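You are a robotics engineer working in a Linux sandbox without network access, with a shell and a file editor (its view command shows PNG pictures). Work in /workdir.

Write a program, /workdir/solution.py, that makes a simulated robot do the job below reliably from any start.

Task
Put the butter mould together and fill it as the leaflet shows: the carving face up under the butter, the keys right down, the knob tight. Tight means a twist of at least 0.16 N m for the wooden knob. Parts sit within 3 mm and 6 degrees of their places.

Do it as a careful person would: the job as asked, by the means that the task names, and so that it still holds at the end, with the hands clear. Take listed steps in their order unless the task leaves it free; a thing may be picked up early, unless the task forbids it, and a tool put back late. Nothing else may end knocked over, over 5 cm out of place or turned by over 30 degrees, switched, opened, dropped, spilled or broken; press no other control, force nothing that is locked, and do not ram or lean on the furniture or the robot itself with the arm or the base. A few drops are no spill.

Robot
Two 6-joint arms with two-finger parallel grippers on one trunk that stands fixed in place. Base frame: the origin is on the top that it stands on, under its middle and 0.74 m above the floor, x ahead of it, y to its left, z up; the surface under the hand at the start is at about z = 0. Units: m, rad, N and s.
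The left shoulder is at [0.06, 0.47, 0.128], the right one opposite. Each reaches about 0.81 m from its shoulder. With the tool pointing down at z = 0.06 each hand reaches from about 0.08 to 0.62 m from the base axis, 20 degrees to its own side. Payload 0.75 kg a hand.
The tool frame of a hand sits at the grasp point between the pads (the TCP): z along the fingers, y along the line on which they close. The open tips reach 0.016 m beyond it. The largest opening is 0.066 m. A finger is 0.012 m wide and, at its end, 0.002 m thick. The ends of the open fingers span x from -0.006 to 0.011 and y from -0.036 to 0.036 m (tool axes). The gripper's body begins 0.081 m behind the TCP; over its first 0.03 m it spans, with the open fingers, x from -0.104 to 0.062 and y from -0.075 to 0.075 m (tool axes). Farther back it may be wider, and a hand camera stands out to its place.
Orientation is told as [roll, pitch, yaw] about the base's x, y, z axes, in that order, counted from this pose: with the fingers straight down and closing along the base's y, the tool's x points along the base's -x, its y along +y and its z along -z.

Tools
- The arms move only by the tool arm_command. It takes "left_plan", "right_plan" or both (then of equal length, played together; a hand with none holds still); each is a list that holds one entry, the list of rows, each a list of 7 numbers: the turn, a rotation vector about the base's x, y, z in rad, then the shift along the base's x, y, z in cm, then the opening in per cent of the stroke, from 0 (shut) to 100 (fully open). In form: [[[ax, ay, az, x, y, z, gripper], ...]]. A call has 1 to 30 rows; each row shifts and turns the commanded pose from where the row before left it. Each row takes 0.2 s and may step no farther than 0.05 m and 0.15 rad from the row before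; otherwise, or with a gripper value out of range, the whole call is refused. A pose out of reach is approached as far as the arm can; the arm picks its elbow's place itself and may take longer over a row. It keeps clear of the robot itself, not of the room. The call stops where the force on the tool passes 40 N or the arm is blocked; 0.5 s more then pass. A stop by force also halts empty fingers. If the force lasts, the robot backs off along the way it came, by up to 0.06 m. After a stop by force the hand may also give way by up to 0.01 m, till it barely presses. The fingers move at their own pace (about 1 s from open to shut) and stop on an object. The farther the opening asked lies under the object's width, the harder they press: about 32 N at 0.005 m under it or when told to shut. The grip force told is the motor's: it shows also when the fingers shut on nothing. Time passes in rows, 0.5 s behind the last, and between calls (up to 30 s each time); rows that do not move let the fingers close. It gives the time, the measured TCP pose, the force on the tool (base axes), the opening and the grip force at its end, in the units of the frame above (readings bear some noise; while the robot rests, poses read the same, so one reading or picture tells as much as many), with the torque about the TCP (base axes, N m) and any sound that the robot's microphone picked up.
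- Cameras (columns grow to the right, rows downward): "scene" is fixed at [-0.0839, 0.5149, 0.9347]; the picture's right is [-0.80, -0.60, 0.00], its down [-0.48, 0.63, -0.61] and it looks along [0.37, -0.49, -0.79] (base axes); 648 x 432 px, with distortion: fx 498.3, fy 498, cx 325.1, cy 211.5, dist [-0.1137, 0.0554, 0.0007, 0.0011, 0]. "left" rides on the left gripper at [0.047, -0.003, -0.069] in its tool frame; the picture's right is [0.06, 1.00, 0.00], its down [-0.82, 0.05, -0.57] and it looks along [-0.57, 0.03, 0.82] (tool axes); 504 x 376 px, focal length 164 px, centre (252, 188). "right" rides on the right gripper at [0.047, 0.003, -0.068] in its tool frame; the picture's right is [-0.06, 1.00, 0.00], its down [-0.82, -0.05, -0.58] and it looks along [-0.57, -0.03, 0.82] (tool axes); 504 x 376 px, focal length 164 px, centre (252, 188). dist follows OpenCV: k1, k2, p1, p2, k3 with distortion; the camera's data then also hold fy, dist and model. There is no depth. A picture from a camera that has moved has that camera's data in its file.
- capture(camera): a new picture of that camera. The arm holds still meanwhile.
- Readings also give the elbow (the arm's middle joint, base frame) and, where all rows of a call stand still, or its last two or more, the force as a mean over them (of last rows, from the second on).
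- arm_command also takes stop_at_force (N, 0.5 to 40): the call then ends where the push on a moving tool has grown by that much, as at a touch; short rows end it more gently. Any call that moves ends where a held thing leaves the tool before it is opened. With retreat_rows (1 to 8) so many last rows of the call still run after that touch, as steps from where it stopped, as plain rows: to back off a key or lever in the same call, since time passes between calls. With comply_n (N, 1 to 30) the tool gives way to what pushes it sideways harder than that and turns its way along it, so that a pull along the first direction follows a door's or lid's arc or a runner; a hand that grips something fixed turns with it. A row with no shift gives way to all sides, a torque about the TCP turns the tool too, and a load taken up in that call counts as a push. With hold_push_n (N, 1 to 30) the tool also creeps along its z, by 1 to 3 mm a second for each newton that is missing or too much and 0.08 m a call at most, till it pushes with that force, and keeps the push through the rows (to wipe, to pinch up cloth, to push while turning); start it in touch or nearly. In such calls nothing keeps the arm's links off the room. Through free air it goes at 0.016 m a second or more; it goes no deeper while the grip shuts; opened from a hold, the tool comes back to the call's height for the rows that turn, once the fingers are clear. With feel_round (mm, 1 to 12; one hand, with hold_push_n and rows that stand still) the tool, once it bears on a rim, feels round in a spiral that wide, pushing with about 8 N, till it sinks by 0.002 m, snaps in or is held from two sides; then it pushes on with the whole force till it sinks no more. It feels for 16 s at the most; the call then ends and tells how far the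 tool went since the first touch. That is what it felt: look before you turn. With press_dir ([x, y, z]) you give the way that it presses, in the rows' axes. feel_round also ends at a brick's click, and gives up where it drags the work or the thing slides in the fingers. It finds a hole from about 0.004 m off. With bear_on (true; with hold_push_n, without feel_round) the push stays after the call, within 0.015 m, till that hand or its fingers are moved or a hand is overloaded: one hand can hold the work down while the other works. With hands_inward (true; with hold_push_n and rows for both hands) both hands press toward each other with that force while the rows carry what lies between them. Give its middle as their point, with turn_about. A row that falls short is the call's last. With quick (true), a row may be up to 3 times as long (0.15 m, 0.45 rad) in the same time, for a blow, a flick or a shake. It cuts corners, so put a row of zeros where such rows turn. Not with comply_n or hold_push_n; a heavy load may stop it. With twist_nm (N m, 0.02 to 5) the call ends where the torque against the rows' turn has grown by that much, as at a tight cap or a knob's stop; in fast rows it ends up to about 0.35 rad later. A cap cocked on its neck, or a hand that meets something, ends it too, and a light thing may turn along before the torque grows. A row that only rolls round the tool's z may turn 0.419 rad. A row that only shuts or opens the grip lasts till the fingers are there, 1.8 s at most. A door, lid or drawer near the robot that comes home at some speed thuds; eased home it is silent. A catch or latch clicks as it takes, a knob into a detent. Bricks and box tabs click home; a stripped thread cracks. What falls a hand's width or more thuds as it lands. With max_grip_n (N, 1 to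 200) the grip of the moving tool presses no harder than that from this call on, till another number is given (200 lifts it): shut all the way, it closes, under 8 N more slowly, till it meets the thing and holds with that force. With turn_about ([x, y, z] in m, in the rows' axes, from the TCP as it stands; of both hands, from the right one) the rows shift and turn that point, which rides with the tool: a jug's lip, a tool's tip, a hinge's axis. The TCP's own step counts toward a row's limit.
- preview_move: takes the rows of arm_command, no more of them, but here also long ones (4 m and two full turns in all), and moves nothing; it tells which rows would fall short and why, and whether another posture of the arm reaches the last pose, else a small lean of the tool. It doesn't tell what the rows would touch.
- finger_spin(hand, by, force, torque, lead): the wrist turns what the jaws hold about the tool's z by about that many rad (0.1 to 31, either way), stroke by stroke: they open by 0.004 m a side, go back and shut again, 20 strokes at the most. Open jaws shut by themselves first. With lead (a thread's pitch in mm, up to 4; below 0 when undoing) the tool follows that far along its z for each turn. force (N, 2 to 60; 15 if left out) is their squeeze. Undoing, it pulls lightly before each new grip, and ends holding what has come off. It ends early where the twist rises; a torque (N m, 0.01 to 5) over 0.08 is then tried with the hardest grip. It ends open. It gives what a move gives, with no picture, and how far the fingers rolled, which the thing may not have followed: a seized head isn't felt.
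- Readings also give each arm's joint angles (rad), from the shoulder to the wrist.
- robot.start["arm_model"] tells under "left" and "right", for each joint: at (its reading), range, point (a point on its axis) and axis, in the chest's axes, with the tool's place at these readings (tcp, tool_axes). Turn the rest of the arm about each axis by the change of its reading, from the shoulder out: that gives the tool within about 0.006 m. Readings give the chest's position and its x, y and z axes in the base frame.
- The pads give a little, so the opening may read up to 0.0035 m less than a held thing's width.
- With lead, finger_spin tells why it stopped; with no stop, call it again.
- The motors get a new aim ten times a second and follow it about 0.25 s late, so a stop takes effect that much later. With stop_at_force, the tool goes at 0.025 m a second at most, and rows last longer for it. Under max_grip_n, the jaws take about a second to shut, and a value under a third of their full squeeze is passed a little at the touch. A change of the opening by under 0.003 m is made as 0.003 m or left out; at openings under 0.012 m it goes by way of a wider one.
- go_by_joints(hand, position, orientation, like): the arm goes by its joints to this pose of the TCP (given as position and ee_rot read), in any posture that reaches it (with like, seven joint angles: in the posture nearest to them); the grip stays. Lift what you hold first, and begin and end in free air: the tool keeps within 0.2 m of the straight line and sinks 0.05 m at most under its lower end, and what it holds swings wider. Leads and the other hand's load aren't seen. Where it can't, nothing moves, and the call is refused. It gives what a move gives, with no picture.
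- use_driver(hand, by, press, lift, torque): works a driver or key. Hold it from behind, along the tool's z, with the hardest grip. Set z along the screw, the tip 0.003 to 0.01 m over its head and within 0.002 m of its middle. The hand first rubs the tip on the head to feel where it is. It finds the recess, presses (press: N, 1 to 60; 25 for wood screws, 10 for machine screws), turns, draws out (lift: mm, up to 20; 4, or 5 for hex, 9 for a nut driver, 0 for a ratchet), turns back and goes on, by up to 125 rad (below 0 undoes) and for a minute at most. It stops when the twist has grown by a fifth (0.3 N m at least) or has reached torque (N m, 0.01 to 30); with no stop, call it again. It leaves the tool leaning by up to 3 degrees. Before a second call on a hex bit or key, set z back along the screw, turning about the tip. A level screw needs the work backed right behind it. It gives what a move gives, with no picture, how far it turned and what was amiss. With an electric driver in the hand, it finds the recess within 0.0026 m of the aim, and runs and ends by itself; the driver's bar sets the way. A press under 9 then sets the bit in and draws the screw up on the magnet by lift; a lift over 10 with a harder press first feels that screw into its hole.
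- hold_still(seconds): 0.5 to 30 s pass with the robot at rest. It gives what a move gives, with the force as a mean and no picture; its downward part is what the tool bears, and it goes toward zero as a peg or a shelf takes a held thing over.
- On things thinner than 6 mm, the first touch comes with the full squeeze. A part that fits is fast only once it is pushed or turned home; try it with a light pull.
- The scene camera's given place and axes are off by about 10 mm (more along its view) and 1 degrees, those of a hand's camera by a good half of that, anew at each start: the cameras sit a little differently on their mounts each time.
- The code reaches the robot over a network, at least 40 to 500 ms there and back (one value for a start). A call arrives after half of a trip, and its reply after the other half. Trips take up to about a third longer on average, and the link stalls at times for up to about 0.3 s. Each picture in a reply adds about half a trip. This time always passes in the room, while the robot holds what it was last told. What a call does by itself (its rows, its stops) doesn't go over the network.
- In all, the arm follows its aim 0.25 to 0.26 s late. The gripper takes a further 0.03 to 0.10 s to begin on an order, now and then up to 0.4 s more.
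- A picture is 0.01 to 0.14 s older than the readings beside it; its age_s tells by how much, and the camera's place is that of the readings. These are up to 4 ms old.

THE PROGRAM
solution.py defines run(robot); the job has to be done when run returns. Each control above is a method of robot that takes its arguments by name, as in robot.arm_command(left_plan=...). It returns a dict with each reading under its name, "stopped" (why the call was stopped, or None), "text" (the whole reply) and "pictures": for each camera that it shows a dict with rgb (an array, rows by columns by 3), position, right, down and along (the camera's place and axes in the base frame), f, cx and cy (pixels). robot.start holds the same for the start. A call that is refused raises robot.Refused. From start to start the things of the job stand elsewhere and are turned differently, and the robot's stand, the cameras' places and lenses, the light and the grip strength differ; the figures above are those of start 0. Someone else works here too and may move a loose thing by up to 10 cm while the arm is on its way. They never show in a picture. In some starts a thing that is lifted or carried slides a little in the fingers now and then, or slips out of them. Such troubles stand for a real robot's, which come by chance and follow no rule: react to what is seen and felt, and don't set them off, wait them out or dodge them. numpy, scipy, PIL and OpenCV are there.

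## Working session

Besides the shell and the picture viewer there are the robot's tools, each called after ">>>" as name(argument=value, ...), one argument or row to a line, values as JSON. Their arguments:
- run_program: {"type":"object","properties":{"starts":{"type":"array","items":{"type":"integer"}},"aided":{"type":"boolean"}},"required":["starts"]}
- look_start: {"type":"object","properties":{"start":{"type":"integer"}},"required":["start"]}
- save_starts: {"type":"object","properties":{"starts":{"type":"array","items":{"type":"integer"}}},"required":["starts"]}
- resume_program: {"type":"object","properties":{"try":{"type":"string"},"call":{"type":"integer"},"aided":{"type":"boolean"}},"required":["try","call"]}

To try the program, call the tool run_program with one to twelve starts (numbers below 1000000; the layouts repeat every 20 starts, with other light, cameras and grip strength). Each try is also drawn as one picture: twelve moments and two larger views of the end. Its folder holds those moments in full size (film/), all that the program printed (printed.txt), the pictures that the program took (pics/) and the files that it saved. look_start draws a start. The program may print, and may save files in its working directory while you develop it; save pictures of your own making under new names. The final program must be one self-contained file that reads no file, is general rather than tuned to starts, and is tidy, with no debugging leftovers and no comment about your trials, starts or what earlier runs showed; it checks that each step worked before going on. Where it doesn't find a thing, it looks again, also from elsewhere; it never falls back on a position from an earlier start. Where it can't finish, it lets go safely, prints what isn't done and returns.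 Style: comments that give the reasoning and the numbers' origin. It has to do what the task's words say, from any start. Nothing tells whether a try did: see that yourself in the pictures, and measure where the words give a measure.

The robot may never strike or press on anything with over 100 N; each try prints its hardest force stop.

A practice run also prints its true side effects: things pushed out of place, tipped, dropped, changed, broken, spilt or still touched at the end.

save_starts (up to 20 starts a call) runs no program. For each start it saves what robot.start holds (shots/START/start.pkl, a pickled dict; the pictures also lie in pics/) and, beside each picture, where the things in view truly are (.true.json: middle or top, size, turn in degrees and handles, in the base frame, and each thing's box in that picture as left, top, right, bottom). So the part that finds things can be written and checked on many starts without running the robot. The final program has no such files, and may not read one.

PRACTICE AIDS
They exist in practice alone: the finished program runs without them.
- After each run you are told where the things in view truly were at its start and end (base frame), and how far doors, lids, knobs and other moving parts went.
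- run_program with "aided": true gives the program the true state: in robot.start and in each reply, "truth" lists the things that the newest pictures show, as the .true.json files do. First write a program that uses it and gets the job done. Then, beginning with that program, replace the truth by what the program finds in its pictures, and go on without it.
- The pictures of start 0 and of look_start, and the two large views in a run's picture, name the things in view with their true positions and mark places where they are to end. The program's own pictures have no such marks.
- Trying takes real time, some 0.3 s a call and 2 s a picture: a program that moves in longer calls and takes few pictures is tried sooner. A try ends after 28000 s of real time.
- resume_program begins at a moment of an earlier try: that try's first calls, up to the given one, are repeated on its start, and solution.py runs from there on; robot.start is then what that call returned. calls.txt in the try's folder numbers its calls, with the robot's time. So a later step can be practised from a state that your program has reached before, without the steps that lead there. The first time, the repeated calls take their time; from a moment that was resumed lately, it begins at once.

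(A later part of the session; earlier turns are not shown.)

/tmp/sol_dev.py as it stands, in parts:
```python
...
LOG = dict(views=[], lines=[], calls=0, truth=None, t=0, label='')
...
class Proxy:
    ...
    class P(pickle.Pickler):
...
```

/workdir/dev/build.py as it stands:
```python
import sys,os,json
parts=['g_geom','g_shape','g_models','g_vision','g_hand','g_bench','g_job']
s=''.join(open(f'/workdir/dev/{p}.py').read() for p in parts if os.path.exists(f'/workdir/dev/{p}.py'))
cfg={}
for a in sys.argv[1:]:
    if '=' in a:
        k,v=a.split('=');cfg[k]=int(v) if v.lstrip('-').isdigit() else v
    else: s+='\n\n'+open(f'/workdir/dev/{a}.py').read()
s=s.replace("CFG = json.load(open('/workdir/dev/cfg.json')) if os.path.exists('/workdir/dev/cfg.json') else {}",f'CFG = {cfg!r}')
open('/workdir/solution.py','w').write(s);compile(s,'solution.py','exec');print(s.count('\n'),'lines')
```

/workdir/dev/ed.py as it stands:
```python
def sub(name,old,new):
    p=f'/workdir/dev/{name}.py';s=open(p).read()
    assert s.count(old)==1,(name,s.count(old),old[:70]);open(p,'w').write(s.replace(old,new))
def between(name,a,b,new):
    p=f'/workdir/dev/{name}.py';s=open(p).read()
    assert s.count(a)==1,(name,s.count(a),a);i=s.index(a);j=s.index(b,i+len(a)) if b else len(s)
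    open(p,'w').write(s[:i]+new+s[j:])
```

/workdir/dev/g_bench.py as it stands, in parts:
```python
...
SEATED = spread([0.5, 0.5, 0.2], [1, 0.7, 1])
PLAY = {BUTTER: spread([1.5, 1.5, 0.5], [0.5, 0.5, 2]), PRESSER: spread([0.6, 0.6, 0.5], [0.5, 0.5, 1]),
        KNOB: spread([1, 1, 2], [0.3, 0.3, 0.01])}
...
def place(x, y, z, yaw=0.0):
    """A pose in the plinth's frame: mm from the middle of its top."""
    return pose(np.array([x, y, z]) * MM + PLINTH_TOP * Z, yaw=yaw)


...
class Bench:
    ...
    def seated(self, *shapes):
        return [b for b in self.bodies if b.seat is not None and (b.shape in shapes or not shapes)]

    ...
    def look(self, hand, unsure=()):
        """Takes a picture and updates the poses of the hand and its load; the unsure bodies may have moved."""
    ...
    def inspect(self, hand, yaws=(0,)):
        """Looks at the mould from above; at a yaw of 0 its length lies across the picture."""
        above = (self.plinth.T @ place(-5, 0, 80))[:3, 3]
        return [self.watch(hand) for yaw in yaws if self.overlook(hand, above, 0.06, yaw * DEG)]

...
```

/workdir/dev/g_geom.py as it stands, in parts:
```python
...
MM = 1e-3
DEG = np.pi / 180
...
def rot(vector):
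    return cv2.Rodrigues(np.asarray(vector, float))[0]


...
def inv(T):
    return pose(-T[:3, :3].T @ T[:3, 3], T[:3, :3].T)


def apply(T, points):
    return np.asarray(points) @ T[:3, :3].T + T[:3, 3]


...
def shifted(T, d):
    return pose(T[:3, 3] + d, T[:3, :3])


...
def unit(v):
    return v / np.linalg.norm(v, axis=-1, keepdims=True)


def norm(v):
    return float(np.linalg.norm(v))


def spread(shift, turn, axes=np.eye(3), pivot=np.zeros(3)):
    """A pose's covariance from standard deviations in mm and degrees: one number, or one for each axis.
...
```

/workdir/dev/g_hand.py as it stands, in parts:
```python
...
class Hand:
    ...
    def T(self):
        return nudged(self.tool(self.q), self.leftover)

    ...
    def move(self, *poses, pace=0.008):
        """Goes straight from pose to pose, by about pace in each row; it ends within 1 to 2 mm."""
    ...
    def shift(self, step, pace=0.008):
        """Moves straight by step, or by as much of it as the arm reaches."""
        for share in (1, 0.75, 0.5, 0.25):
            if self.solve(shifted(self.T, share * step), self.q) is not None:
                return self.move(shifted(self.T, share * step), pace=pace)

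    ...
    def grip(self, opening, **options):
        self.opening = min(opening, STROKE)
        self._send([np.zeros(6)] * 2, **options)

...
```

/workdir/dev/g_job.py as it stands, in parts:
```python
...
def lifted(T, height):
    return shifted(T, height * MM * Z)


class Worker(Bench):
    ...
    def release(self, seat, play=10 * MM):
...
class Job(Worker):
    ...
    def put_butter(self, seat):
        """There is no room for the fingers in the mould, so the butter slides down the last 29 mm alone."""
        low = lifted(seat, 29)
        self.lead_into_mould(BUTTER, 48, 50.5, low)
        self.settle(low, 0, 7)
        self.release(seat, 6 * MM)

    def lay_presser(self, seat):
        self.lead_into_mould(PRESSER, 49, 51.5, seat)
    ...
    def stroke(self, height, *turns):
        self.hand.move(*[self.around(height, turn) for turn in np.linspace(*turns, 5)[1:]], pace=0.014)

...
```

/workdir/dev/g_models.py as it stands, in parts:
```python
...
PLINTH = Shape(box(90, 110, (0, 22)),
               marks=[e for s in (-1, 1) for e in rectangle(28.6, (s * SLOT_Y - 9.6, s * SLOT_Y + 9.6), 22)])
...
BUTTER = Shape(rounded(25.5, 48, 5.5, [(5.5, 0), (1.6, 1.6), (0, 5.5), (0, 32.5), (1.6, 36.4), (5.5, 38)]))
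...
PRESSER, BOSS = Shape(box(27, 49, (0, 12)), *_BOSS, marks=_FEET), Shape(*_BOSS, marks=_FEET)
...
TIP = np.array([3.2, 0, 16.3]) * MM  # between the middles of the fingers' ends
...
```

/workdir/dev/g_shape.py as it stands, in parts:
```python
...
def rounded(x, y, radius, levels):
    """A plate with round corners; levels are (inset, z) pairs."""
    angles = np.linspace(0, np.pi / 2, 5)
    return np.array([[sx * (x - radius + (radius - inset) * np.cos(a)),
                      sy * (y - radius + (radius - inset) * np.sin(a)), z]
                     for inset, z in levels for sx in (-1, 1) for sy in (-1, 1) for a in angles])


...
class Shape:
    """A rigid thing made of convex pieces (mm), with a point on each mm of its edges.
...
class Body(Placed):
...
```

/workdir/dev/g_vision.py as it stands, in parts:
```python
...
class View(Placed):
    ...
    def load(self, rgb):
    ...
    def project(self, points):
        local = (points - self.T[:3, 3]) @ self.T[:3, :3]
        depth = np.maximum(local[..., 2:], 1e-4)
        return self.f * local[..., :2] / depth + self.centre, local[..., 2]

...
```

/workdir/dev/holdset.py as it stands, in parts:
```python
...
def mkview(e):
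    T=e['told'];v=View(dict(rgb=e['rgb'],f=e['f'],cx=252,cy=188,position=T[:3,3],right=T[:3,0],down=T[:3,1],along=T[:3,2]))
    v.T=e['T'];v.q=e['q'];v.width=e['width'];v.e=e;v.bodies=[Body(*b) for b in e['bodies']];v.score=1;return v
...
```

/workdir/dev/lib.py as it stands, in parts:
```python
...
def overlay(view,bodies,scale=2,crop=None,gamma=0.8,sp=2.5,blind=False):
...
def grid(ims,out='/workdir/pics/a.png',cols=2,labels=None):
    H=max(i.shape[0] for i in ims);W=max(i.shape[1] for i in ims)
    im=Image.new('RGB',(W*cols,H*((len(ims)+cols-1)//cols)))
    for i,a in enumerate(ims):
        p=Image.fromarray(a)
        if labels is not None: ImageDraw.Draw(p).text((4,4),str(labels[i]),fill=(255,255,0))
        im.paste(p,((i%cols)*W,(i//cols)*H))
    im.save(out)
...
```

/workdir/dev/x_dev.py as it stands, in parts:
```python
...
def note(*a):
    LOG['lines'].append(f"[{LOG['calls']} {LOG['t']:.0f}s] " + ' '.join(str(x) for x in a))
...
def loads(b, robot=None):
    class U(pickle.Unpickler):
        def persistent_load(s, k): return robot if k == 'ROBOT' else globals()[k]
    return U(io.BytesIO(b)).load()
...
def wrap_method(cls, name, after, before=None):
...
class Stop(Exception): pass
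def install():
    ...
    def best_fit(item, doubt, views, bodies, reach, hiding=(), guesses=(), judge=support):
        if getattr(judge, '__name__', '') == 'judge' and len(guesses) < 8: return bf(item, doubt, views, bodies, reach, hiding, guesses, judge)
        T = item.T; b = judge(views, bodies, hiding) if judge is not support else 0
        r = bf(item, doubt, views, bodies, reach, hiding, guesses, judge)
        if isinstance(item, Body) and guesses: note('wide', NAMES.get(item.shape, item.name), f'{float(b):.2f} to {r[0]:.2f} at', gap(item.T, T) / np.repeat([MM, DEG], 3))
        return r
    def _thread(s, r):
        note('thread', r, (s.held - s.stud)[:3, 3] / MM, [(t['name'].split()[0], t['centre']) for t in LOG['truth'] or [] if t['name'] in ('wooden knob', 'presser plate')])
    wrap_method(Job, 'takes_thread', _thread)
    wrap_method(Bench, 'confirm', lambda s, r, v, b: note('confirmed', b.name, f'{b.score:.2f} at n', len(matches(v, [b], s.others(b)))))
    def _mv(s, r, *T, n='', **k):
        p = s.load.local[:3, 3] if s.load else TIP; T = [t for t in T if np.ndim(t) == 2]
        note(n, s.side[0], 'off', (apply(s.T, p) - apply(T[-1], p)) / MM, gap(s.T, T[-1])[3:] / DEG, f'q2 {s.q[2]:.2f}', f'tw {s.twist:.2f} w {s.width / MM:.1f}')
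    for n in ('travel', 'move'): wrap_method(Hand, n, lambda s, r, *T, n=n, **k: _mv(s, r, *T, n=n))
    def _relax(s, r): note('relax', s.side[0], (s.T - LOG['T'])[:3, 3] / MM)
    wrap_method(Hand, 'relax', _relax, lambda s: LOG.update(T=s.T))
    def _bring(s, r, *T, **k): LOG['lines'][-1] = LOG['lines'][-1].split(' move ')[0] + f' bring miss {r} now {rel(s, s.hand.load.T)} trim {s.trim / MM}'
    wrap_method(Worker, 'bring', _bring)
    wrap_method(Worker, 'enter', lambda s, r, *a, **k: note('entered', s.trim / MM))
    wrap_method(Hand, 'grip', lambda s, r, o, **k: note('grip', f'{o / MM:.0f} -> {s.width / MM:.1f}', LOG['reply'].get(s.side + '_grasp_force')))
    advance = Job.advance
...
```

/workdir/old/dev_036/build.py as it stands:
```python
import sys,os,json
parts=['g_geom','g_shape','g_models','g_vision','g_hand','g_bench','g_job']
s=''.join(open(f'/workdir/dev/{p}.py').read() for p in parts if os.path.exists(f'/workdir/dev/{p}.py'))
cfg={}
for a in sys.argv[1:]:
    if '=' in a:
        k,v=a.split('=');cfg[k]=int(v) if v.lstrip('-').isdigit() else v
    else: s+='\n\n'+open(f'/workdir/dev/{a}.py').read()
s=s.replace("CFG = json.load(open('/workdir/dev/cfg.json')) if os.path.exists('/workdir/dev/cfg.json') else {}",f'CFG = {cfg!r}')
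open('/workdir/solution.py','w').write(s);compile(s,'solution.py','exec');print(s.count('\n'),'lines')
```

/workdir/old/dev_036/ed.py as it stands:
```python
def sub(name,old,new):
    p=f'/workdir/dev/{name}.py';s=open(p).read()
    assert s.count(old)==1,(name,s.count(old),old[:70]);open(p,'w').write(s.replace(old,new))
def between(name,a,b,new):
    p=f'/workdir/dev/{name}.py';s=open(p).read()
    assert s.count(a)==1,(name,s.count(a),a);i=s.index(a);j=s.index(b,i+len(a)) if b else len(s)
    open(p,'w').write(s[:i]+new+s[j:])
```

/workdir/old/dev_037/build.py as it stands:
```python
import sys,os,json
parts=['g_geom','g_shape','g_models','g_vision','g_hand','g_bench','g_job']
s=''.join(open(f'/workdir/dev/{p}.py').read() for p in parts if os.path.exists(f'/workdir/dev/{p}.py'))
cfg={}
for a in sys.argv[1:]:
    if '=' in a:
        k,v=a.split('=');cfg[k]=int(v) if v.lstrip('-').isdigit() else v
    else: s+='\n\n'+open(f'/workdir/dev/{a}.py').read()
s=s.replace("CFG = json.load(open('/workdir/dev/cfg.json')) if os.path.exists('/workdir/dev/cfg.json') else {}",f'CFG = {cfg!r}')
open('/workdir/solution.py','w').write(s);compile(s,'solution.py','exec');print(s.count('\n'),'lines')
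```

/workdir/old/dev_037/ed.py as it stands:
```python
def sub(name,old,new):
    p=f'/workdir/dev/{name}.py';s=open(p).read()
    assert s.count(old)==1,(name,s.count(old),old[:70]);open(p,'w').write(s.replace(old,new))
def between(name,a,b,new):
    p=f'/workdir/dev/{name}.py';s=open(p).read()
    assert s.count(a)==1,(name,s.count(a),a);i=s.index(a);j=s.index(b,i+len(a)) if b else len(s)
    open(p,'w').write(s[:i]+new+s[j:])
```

```bash
cd /workdir && cat > dev/t4.py <<'E'
import pickle,glob,sys,numpy as np
np.set_printoptions(linewidth=200,suppress=True,precision=1)
for f in sorted(glob.glob(f'/workdir/runs/{sys.argv[1]}*/drag.pkl')):
    print(f)
    for r in pickle.load(open(f,'rb')): print(*r[:3],f'q2 {r[3]:.1f}',*r[4:6],f'f {r[6][2]:.0f}',f'moved {r[7]:.0f} {r[8]:.0f} {r[9]:.0f}')
E
python3 dev/t4.py 040 | sed 's/  */ /g'; grep -a "hard\|TROUBLE" -A3 runs/040*/log.txt | cut -c1-400
```

```text
/workdir/runs/040_start49/drag.pkl
r 2 180 q2 1.4 [-0.9 2.4 0.7] [-4.1 0.1 -3.4] f -2 moved 1 0 0
r 3.5 0 q2 1.4 [-0.5 2.1 0.7] [ 1.5 0.8 -3.7] f -1 moved 1 1 0
r 5 270 q2 1.4 [-1.5 1.7 -0.6] [-0.5 -1. -3.4] f -0 moved 1 0 0
r 2 90 q2 1.3 [-0.6 1.7 0.8] [-1.4 3.7 -2.5] f -3 moved 0 0 0
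r 3.5 0 q2 1.4 [-2. 1.5 -1.3] [ 2.9 0.7 -3.4] f -2 moved 1 0 0
r 5 180 q2 1.4 [-1.9 0.9 -1.1] [-3.4 0. -3.1] f -2 moved 1 0 0
r 2 180 q2 1.4 [-1.7 1.1 -1. ] [-5.1 0.9 -2.6] f -3 moved 0 0 0
r 3.5 0 q2 1.4 [-2.4 1.5 -1.1] [ 2.6 -0.2 -3.2] f -3 moved 2 0 1
r 5 270 q2 1.4 [-1.6 0.9 -1.4] [-1.3 -1.6 -3.2] f -2 moved 1 0 0
l 2 90 q2 0.9 [-1.6 -0.5 -1.5] [-1. 3.2 -1.1] f -0 moved 1 0 0
l 3.5 0 q2 0.9 [-0.9 -0.6 -0.3] [ 2.2 -1. -0.6] f 1 moved 2 -1 0
l 5 180 q2 0.9 [-0.8 -0.3 -2.7] [-5.1 -1.2 -0.8] f -1 moved 2 0 0
l 2 180 q2 0.9 [-1.7 -0.2 -1.1] [-4.3 -2.2 -0.6] f -3 moved 1 0 0
l 3.5 0 q2 0.9 [-1.5 -1. 1.6] [ 1. -2.6 -1.5] f -2 moved 2 -2 0
l 5 180 q2 0.9 [-2.6 -2.4 3.6] [-3.8 -1.5 -1. ] f -0 moved 2 0 0
l 2 0 q2 0.8 [-1.8 -0.9 1.1] [ 1.2 -1.9 -1. ] f -3 moved 1 -1 0
l 3.5 90 q2 0.9 [-2.4 -2.9 3.8] [-1.9 2.8 -0.8] f 0 moved 4 -1 0
l 5 270 q2 0.8 [-2.5 -2.1 -0.7] [-0.4 -4.5 -0.7] f -0 moved 2 1 0
/workdir/runs/040_start58/drag.pkl
r 2 0 q2 0.8 [-0.3 -0.4 -2.2] [ 1.5 1. -0.7] f -4 moved 0 0 0
r 3.5 180 q2 0.9 [-0.7 1.5 1.1] [-3.3 -0. -2.7] f -1 moved 0 0 0
r 5 0 q2 0.8 [ 0.4 0.4 -1.2] [ 1.5 2. -2.8] f 0 moved 0 0 0
r 2 180 q2 0.8 [0.1 2. 3.6] [-2.4 -0.1 -2.6] f 1 moved 1 0 0
r 3.5 270 q2 0.9 [0.7 0.4 2.8] [-2.5 -1.6 -2.9] f 1 moved 2 -1 0
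r 5 90 q2 0.8 [-0.8 1.8 0.8] [ 0.9 3.9 -3.1] f -4 moved 1 -1 0
r 2 180 q2 0.9 [0.4 1.1 3.5] [-3.3 -0.2 -2.6] f -1 moved 1 0 0
r 3.5 0 q2 0.8 [0.3 2.4 3.5] [ 2.8 1.6 -2.7] f 1 moved 0 0 0
r 5 270 q2 0.9 [1.1 2.9 2.9] [-1.9 -2.8 -2.5] f 1 moved 2 0 0
l 2 90 q2 1.0 [ 0.6 -1.1 -2.3] [-1.8 3.1 -1.5] f 1 moved 0 0 0
l 3.5 180 q2 1.0 [-1.6 -3. -2.3] [-4. 0.6 -2.3] f 1 moved 1 -1 0
l 5 0 q2 0.9 [-0.4 -1.1 -0.9] [ 1.8 -2. -3.2] f -0 moved 2 -1 0
l 2 0 q2 0.9 [-0.4 -2.8 1.1] [ 2.3 0.2 -2.8] f -3 moved 0 0 0
l 3.5 180 q2 1.0 [-0.3 -2. 0.4] [-4. -0.2 -2.4] f -3 moved 0 -1 0
l 5 0 q2 0.9 [-1.5 -1.4 -2.2] [ 0.8 -1.7 -3.1] f -1 moved 1 -1 0
l 2 180 q2 1.0 [-1.4 0.3 -3. ] [-4.3 -0.8 -2. ] f -2 moved 0 0 0
l 3.5 0 q2 1.0 [ 0.6 -1.7 0.1] [ 0.5 -0.3 -3.1] f 2 moved 0 0 0
l 5 180 q2 1.0 [-1.5 -1.6 -2. ] [-3.1 -0.2 -2.4] f 1 moved 1 0 0
/workdir/runs/040_start76/drag.pkl
r 2 180 q2 0.9 [-0.3 -0.3 -0.8] [-2.5 0.9 -1.5] f 2 moved 0 0 0
r 3.5 0 q2 0.8 [ 1.2 0. -1. ] [ 0.9 0.6 -1.4] f 1 moved -0 1 0
r 5 0 q2 0.9 [ 0.4 -0.6 -3.1] [ 2. 1.3 -1.6] f 0 moved 0 0 0
r 2 180 q2 0.9 [0.7 0.1 0.6] [-3.5 0.5 -1. ] f -5 moved 1 0 0
r 3.5 0 q2 0.9 [0.5 0.1 1.1] [ 1.4 0.4 -1.4] f -1 moved 1 1 0
r 5 180 q2 0.9 [0.4 0.4 1.8] [-1.8 -0.6 -1.3] f 1 moved 1 1 0
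r 2 90 q2 0.8 [ 0.5 -0.3 -0.1] [ 0.1 3.3 -0.4] f -3 moved 0 0 0
r 3.5 270 q2 0.9 [ 0.9 -1. -0.9] [-1.1 -3. -1.4] f 0 moved 0 0 0
r 5 90 q2 0.8 [ 0.1 -0.8 -1.4] [ 1.1 3.5 -1.3] f -4 moved 3 -1 0
l 2 270 q2 1.3 [-1.6 -0.7 -0.1] [ 0.7 -3.4 -1.4] f -3 moved 1 0 0
l 3.5 270 q2 1.2 [-1.4 -1. -0.6] [ 0.5 -3.8 -2.2] f -4 moved 0 0 0
l 5 90 q2 1.3 [-1.6 -0.6 0.3] [-0.9 2.2 -2.6] f -1 moved 2 -1 0
l 2 180 q2 1.3 [-2.2 -0.5 0.4] [-3.3 0.2 -2.2] f -4 moved 1 0 0
l 3.5 0 q2 1.3 [-2.3 -0.5 0.3] [ 2.8 -1.6 -2. ] f -2 moved 2 -1 0
l 5 270 q2 1.2 [-1.5 0. 0.2] [ 0.7 -4.4 -2.8] f 1 moved 2 1 0
l 2 90 q2 1.3 [-2.1 -0.7 0.4] [-1. 2.7 -2.2] f -3 moved 0 0 0
l 3.5 270 q2 1.2 [-1.9 -1.1 0.2] [ 0.2 -3. -2.4] f -5 moved -0 1 0
l 5 90 q2 1.3 [-1.5 -0.6 -0.9] [-1.4 2.7 -2.8] f -2 moved 0 0 0
runs/040_start49/log.txt:[250 541s] hard t: 540.9
runs/040_start49/log.txt-left_position: [0.3379, -0.0847, 0.0781]
runs/040_start49/log.txt-left_ee_rot: [-0.375, -0.093, 0.075]
runs/040_start49/log.txt-left_contact_force: [1.0, -1.9, 13.1]
```

```bash
cd /workdir && ls runs/040_start49 runs/040_start49/film; ls runs/040_start49/pics | tail -4; grep -a "true butter" runs/040_start49/log.txt | tail -8;  grep -a "hard" -A14 runs/040_start49/log.txt | cut -c1-200 | tail -9
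```

```text
runs/040_start49:
calls.txt
drag.pkl
film
film.png
log.txt
pics
printed.txt
solution.py

runs/040_start49/film:
00_0s.png
01_33s.png
02_52s.png
03_78s.png
04_102s.png
05_163s.png
06_194s.png
07_241s.png
08_300s.png
09_382s.png
10_449s.png
11_552s.png
286_left.json
286_left.png
293_left.json
293_left.png
[52 149s]    true butter [0.462, -0.267, 0.058] 95.0 10;
[54 154s]    true butter [0.335, -0.082, 0.133] 93.0 16;
[56 158s]    true butter [0.334, -0.086, 0.067] 92.0 9;
[58 161s]    true butter [0.334, -0.086, 0.045] 90.0 4;
[62 166s]    true butter [0.334, -0.087, 0.041] 89.0 0;
[146 327s]    true butter [0.337, -0.086, 0.041] 90.0 0;
[207 450s]    true butter [0.338, -0.089, 0.041] 90.0 0;
[253 545s]    true butter [0.34, -0.091, 0.04] 90.0 0;
left_grip_width: 0.0
left_grasp_force: 17.7
left_joint angles: [1.084, 0.757, 0.0, 0.955, 0.079, 1.051, 1.115]
left_elbow: [0.1761, 0.25, 0.3049]
right_position: [0.2592, -0.4813, 0.2185]
right_ee_rot: [-0.033, -0.012, 0.039]
right_contact_force: [-0.5, 0.3, -0.1]
right_mean force: [0.05, 0.14, -0
[251 543s] move l off [-1.42 -1.77  1.41] [0.1  0.17 0.4 ] q2 0.85 tw -0.03 w 0.0
```

```bash
cd /workdir && export OMP_NUM_THREADS=1 OPENBLAS_NUM_THREADS=1 && cat > dev/bu.py <<'E'
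exec(open('/workdir/dev/holdset.py').read())
def B(x,r,ins):
    return Shape(rounded(x, 48, r, [(ins, 0), (ins*.29, ins*.29), (0, ins), (0, 38-ins), (ins*.29, 38-ins*.29), (ins, 38)]))
SH=[BUTTER,B(26,5.5,5.5),B(26,4,4),B(26,7,7)]
ims=[];A=[]
for r in sorted(glob.glob('/workdir/runs/03[678]*')):
    if not os.path.exists(r+'/views.pkl'): continue
    E=loads(open(r+'/views.pkl','rb').read())
    K=[i for i,e in enumerate(E) if e['load'] is not None and e['bodies'][e['load']][0] is BUTTER]
    if not K or K[-1]+2>=len(E): continue
    V=[];tr=None
    for e in E[K[-1]+1:K[-1]+3]:
        v=mkview(e);v.blind=np.unpackbits(e['blind']).reshape(v.blind.shape)>0
        pl=[b for b in v.bodies if b.shape is PLINTH][0].T
        v.T=inv(pl)@v.T
        for b in v.bodies: b.T=inv(pl)@b.T
        V.append(v);N={t['name']:t for t in e['truth']}
        if 'butter block' in N and 'mould plinth' in N: P=N['mould plinth'];tr=rot(Z*-(P['yaw']+90)*DEG)@(np.array(N['butter block']['centre'])-P['centre'])/MM
    if tr is None or abs(tr[2]-42)>2: continue
    oth=[b for b in v.bodies if b.shape is not BUTTER];row=[]
    for S in SH:
        for vs in (V[:1],V[1:],V):
            b=Body(S,place(0,0,12));sc=best_fit(b,spread([2.5,2,0.1],[0.1,0.1,2]),vs,[b],4,oth,[place(x,y,12) for x in(-2.5,2.5) for y in(-2,2)])[0];row.append([*(b.T[:2,3]/MM-tr[:2]),sc])
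        if S is SH[1] and len(ims)<8:
            for v in V:
                u=v.project(apply(b.T,[0,0,.038]))[0].astype(int);ims.append(overlay(v,[b],1.7,(u[0]-110,u[1]-110,u[0]+110,u[1]+110),sp=4))
    A.append(row)
A=np.array(A);print(len(A));print(np.c_[A.mean(0),A.std(0)[:,:2],np.abs(A).max(0)[:,:2]])
grid(ims,cols=4)
E
python3 dev/bu.py
```

```text
29
[[ 0.4   1.21  0.79  0.81  1.83  2.01  4.57]
 [ 0.47  0.69  0.83  0.58  0.81  1.56  2.52]
 [ 0.4   0.75  0.79  0.7   0.8   1.77  2.63]
 [ 0.17  1.22  0.78  0.82  2.02  1.87  4.53]
 [ 0.35  0.69  0.81  0.78  0.81  2.13  2.52]
 [ 0.14  0.78  0.77  0.73  0.8   1.65  2.59]
 [ 0.24  0.84  0.73  0.9   1.52  2.5   3.48]
 [-0.64  0.67  0.78  1.26  0.85  3.79  2.79]
 [-0.23  0.38  0.73  0.64  1.04  1.49  3.02]
 [ 0.38  1.45  0.78  0.81  1.42  1.97  3.19]
 [ 0.57  0.67  0.82  0.61  0.76  1.81  2.22]
 [ 0.41  1.04  0.78  0.68  0.82  1.74  2.51]]
```

View /workdir/pics/a.png

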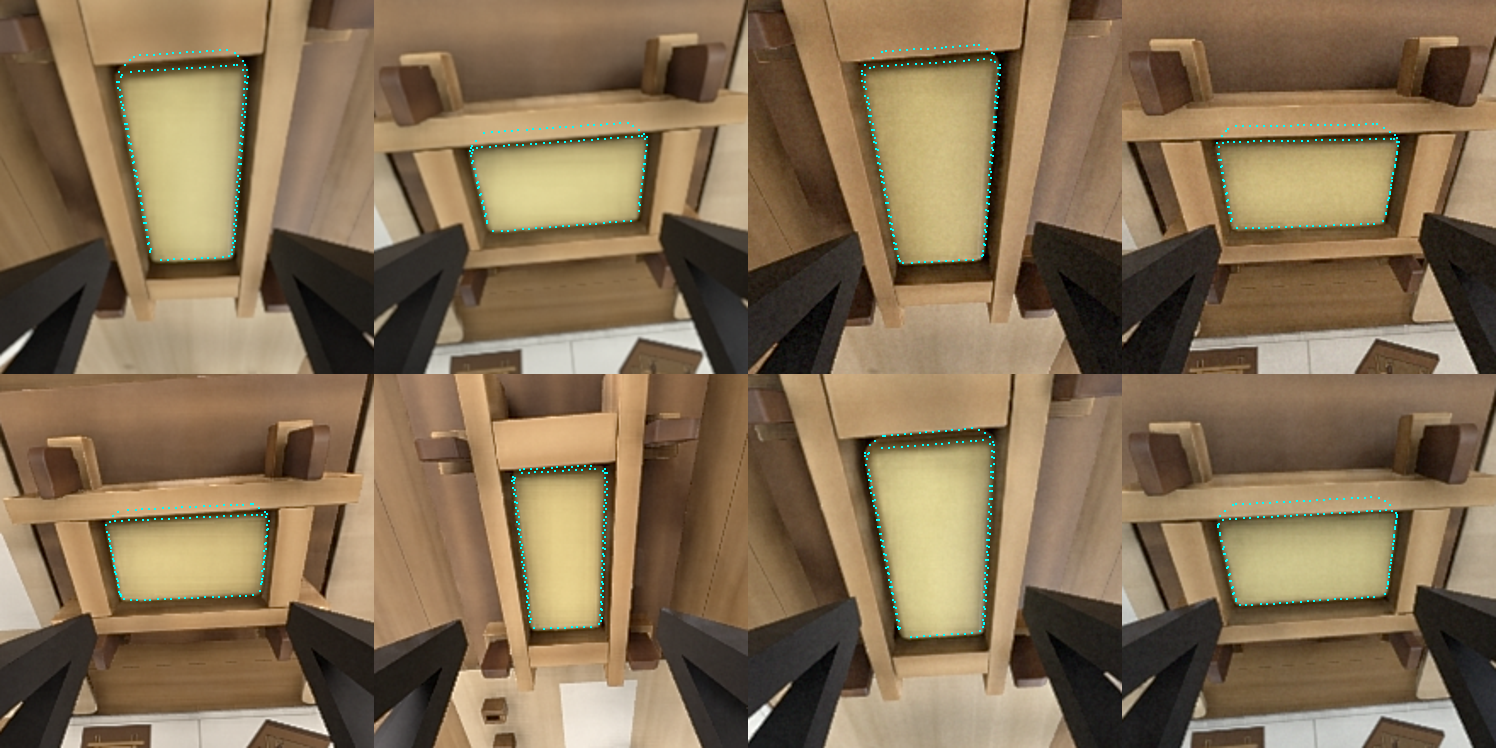

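```bash
cd /workdir && export OMP_NUM_THREADS=1 OPENBLAS_NUM_THREADS=1 && python3 - <<'E'
s=open('dev/bu.py').read()
s=s.replace("SH=[BUTTER,B(26,5.5,5.5),B(26,4,4),B(26,7,7)]","""def F(x,y,r):
    a=np.radians([0,30,60,90]);return Shape(rounded(x,y,r,[(r*(1-np.sin(t)),r*(1-np.cos(t))) for t in a]+[(r*(1-np.sin(t)),38-r*(1-np.cos(t))) for t in a]))
SH=[BUTTER,F(26,48,5.5),F(25.5,47.5,5.5),F(26,48,8)]""").replace("for vs in (V[:1],V[1:],V):","for vs in (V[1:],V):")
open('dev/bu.py','w').write(s)
E
python3 dev/bu.py
```

```text
29
[[ 0.47  0.69  0.83  0.58  0.81  1.56  2.52]
 [ 0.4   0.75  0.79  0.7   0.8   1.77  2.63]
 [-0.17  0.64  0.77  0.66  0.74  2.12  2.32]
 [ 0.05  0.81  0.76  0.67  0.79  1.58  2.3 ]
 [ 0.22  0.5   0.78  0.51  1.    1.2   3.13]
 [ 0.28  0.75  0.8   0.75  0.83  1.74  2.31]
 [ 0.74  0.71  0.77  0.57  0.76  1.77  2.35]
 [ 0.49  0.78  0.77  0.77  0.91  1.93  2.55]]
```

```bash
cd /workdir && python3 - <<'E'
exec(open('/workdir/dev/ed.py').read())
sub('g_job','''        self.release(seat, 6 * MM)

''','''        self.release(seat, 4 * MM)
        # It bounces as it lands, and has 3 mm of play; the pictures place it to within 1 mm.
        butter = self.seated(BUTTER)[0]
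        for _ in range(3):
            miss = (self.plinth.T @ seat - butter.T)[:3, 3] * [1, 1, 0]
            if norm(miss) > 2 * MM:
                self.drag(apply(butter.T, 38 * MM * Z), miss)
                self.inspect(self.hand)

    def drag(self, top, step):
        """Presses the shut fingers on a thing's top with about 3 N, and slides it along by step."""
        hand = self.hand
        hand.grip(0)
        T = shifted(hand.T, top - apply(hand.T, TIP))
        hand.move(lifted(T, 12))
        self.look(hand)
        for depth in np.arange(-3, 8, 1.5):
            hand.move(lifted(T, -depth), pace=0.004)
            if depth > 1 and (hand.T - T)[2, 3] / MM + depth > 2.5:
                break
        # The arm's give and the pads' creep use up 2.5 mm of the stroke.
        hand.move(shifted(lifted(T, -depth), step + 2.5 * MM * unit(step)), pace=0.01)
        hand.shift(35 * MM * Z)

''')
sub('g_bench','PLAY = {BUTTER: spread([1.5, 1.5, 0.5], [0.5, 0.5, 2]),','PLAY = {BUTTER: spread([2.5, 2, 0.3], [0.3, 0.3, 2]),')
sub('x_dev',"    wrap_method(Job, 'takes_thread', _thread)","""    wrap_method(Job, 'takes_thread', _thread)
    def _bt(s, *a):
        N = {t['name']: t['centre'] for t in LOG['truth'] or []}
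        if s.seated(BUTTER) and not s.seated(PRESSER): note('butter est', s.seated(BUTTER)[0].local[:2, 3] / MM, 'is', (np.array(N.get('butter block', np.nan)) - N.get('mould plinth', np.nan)) / MM)
    wrap_method(Bench, 'inspect', _bt)""")
E
python3 dev/build.py x_dev troubles=7; awk 'length>120{print FILENAME": "FNR": "length}' dev/g_*.py
```

```text
2039 lines
```

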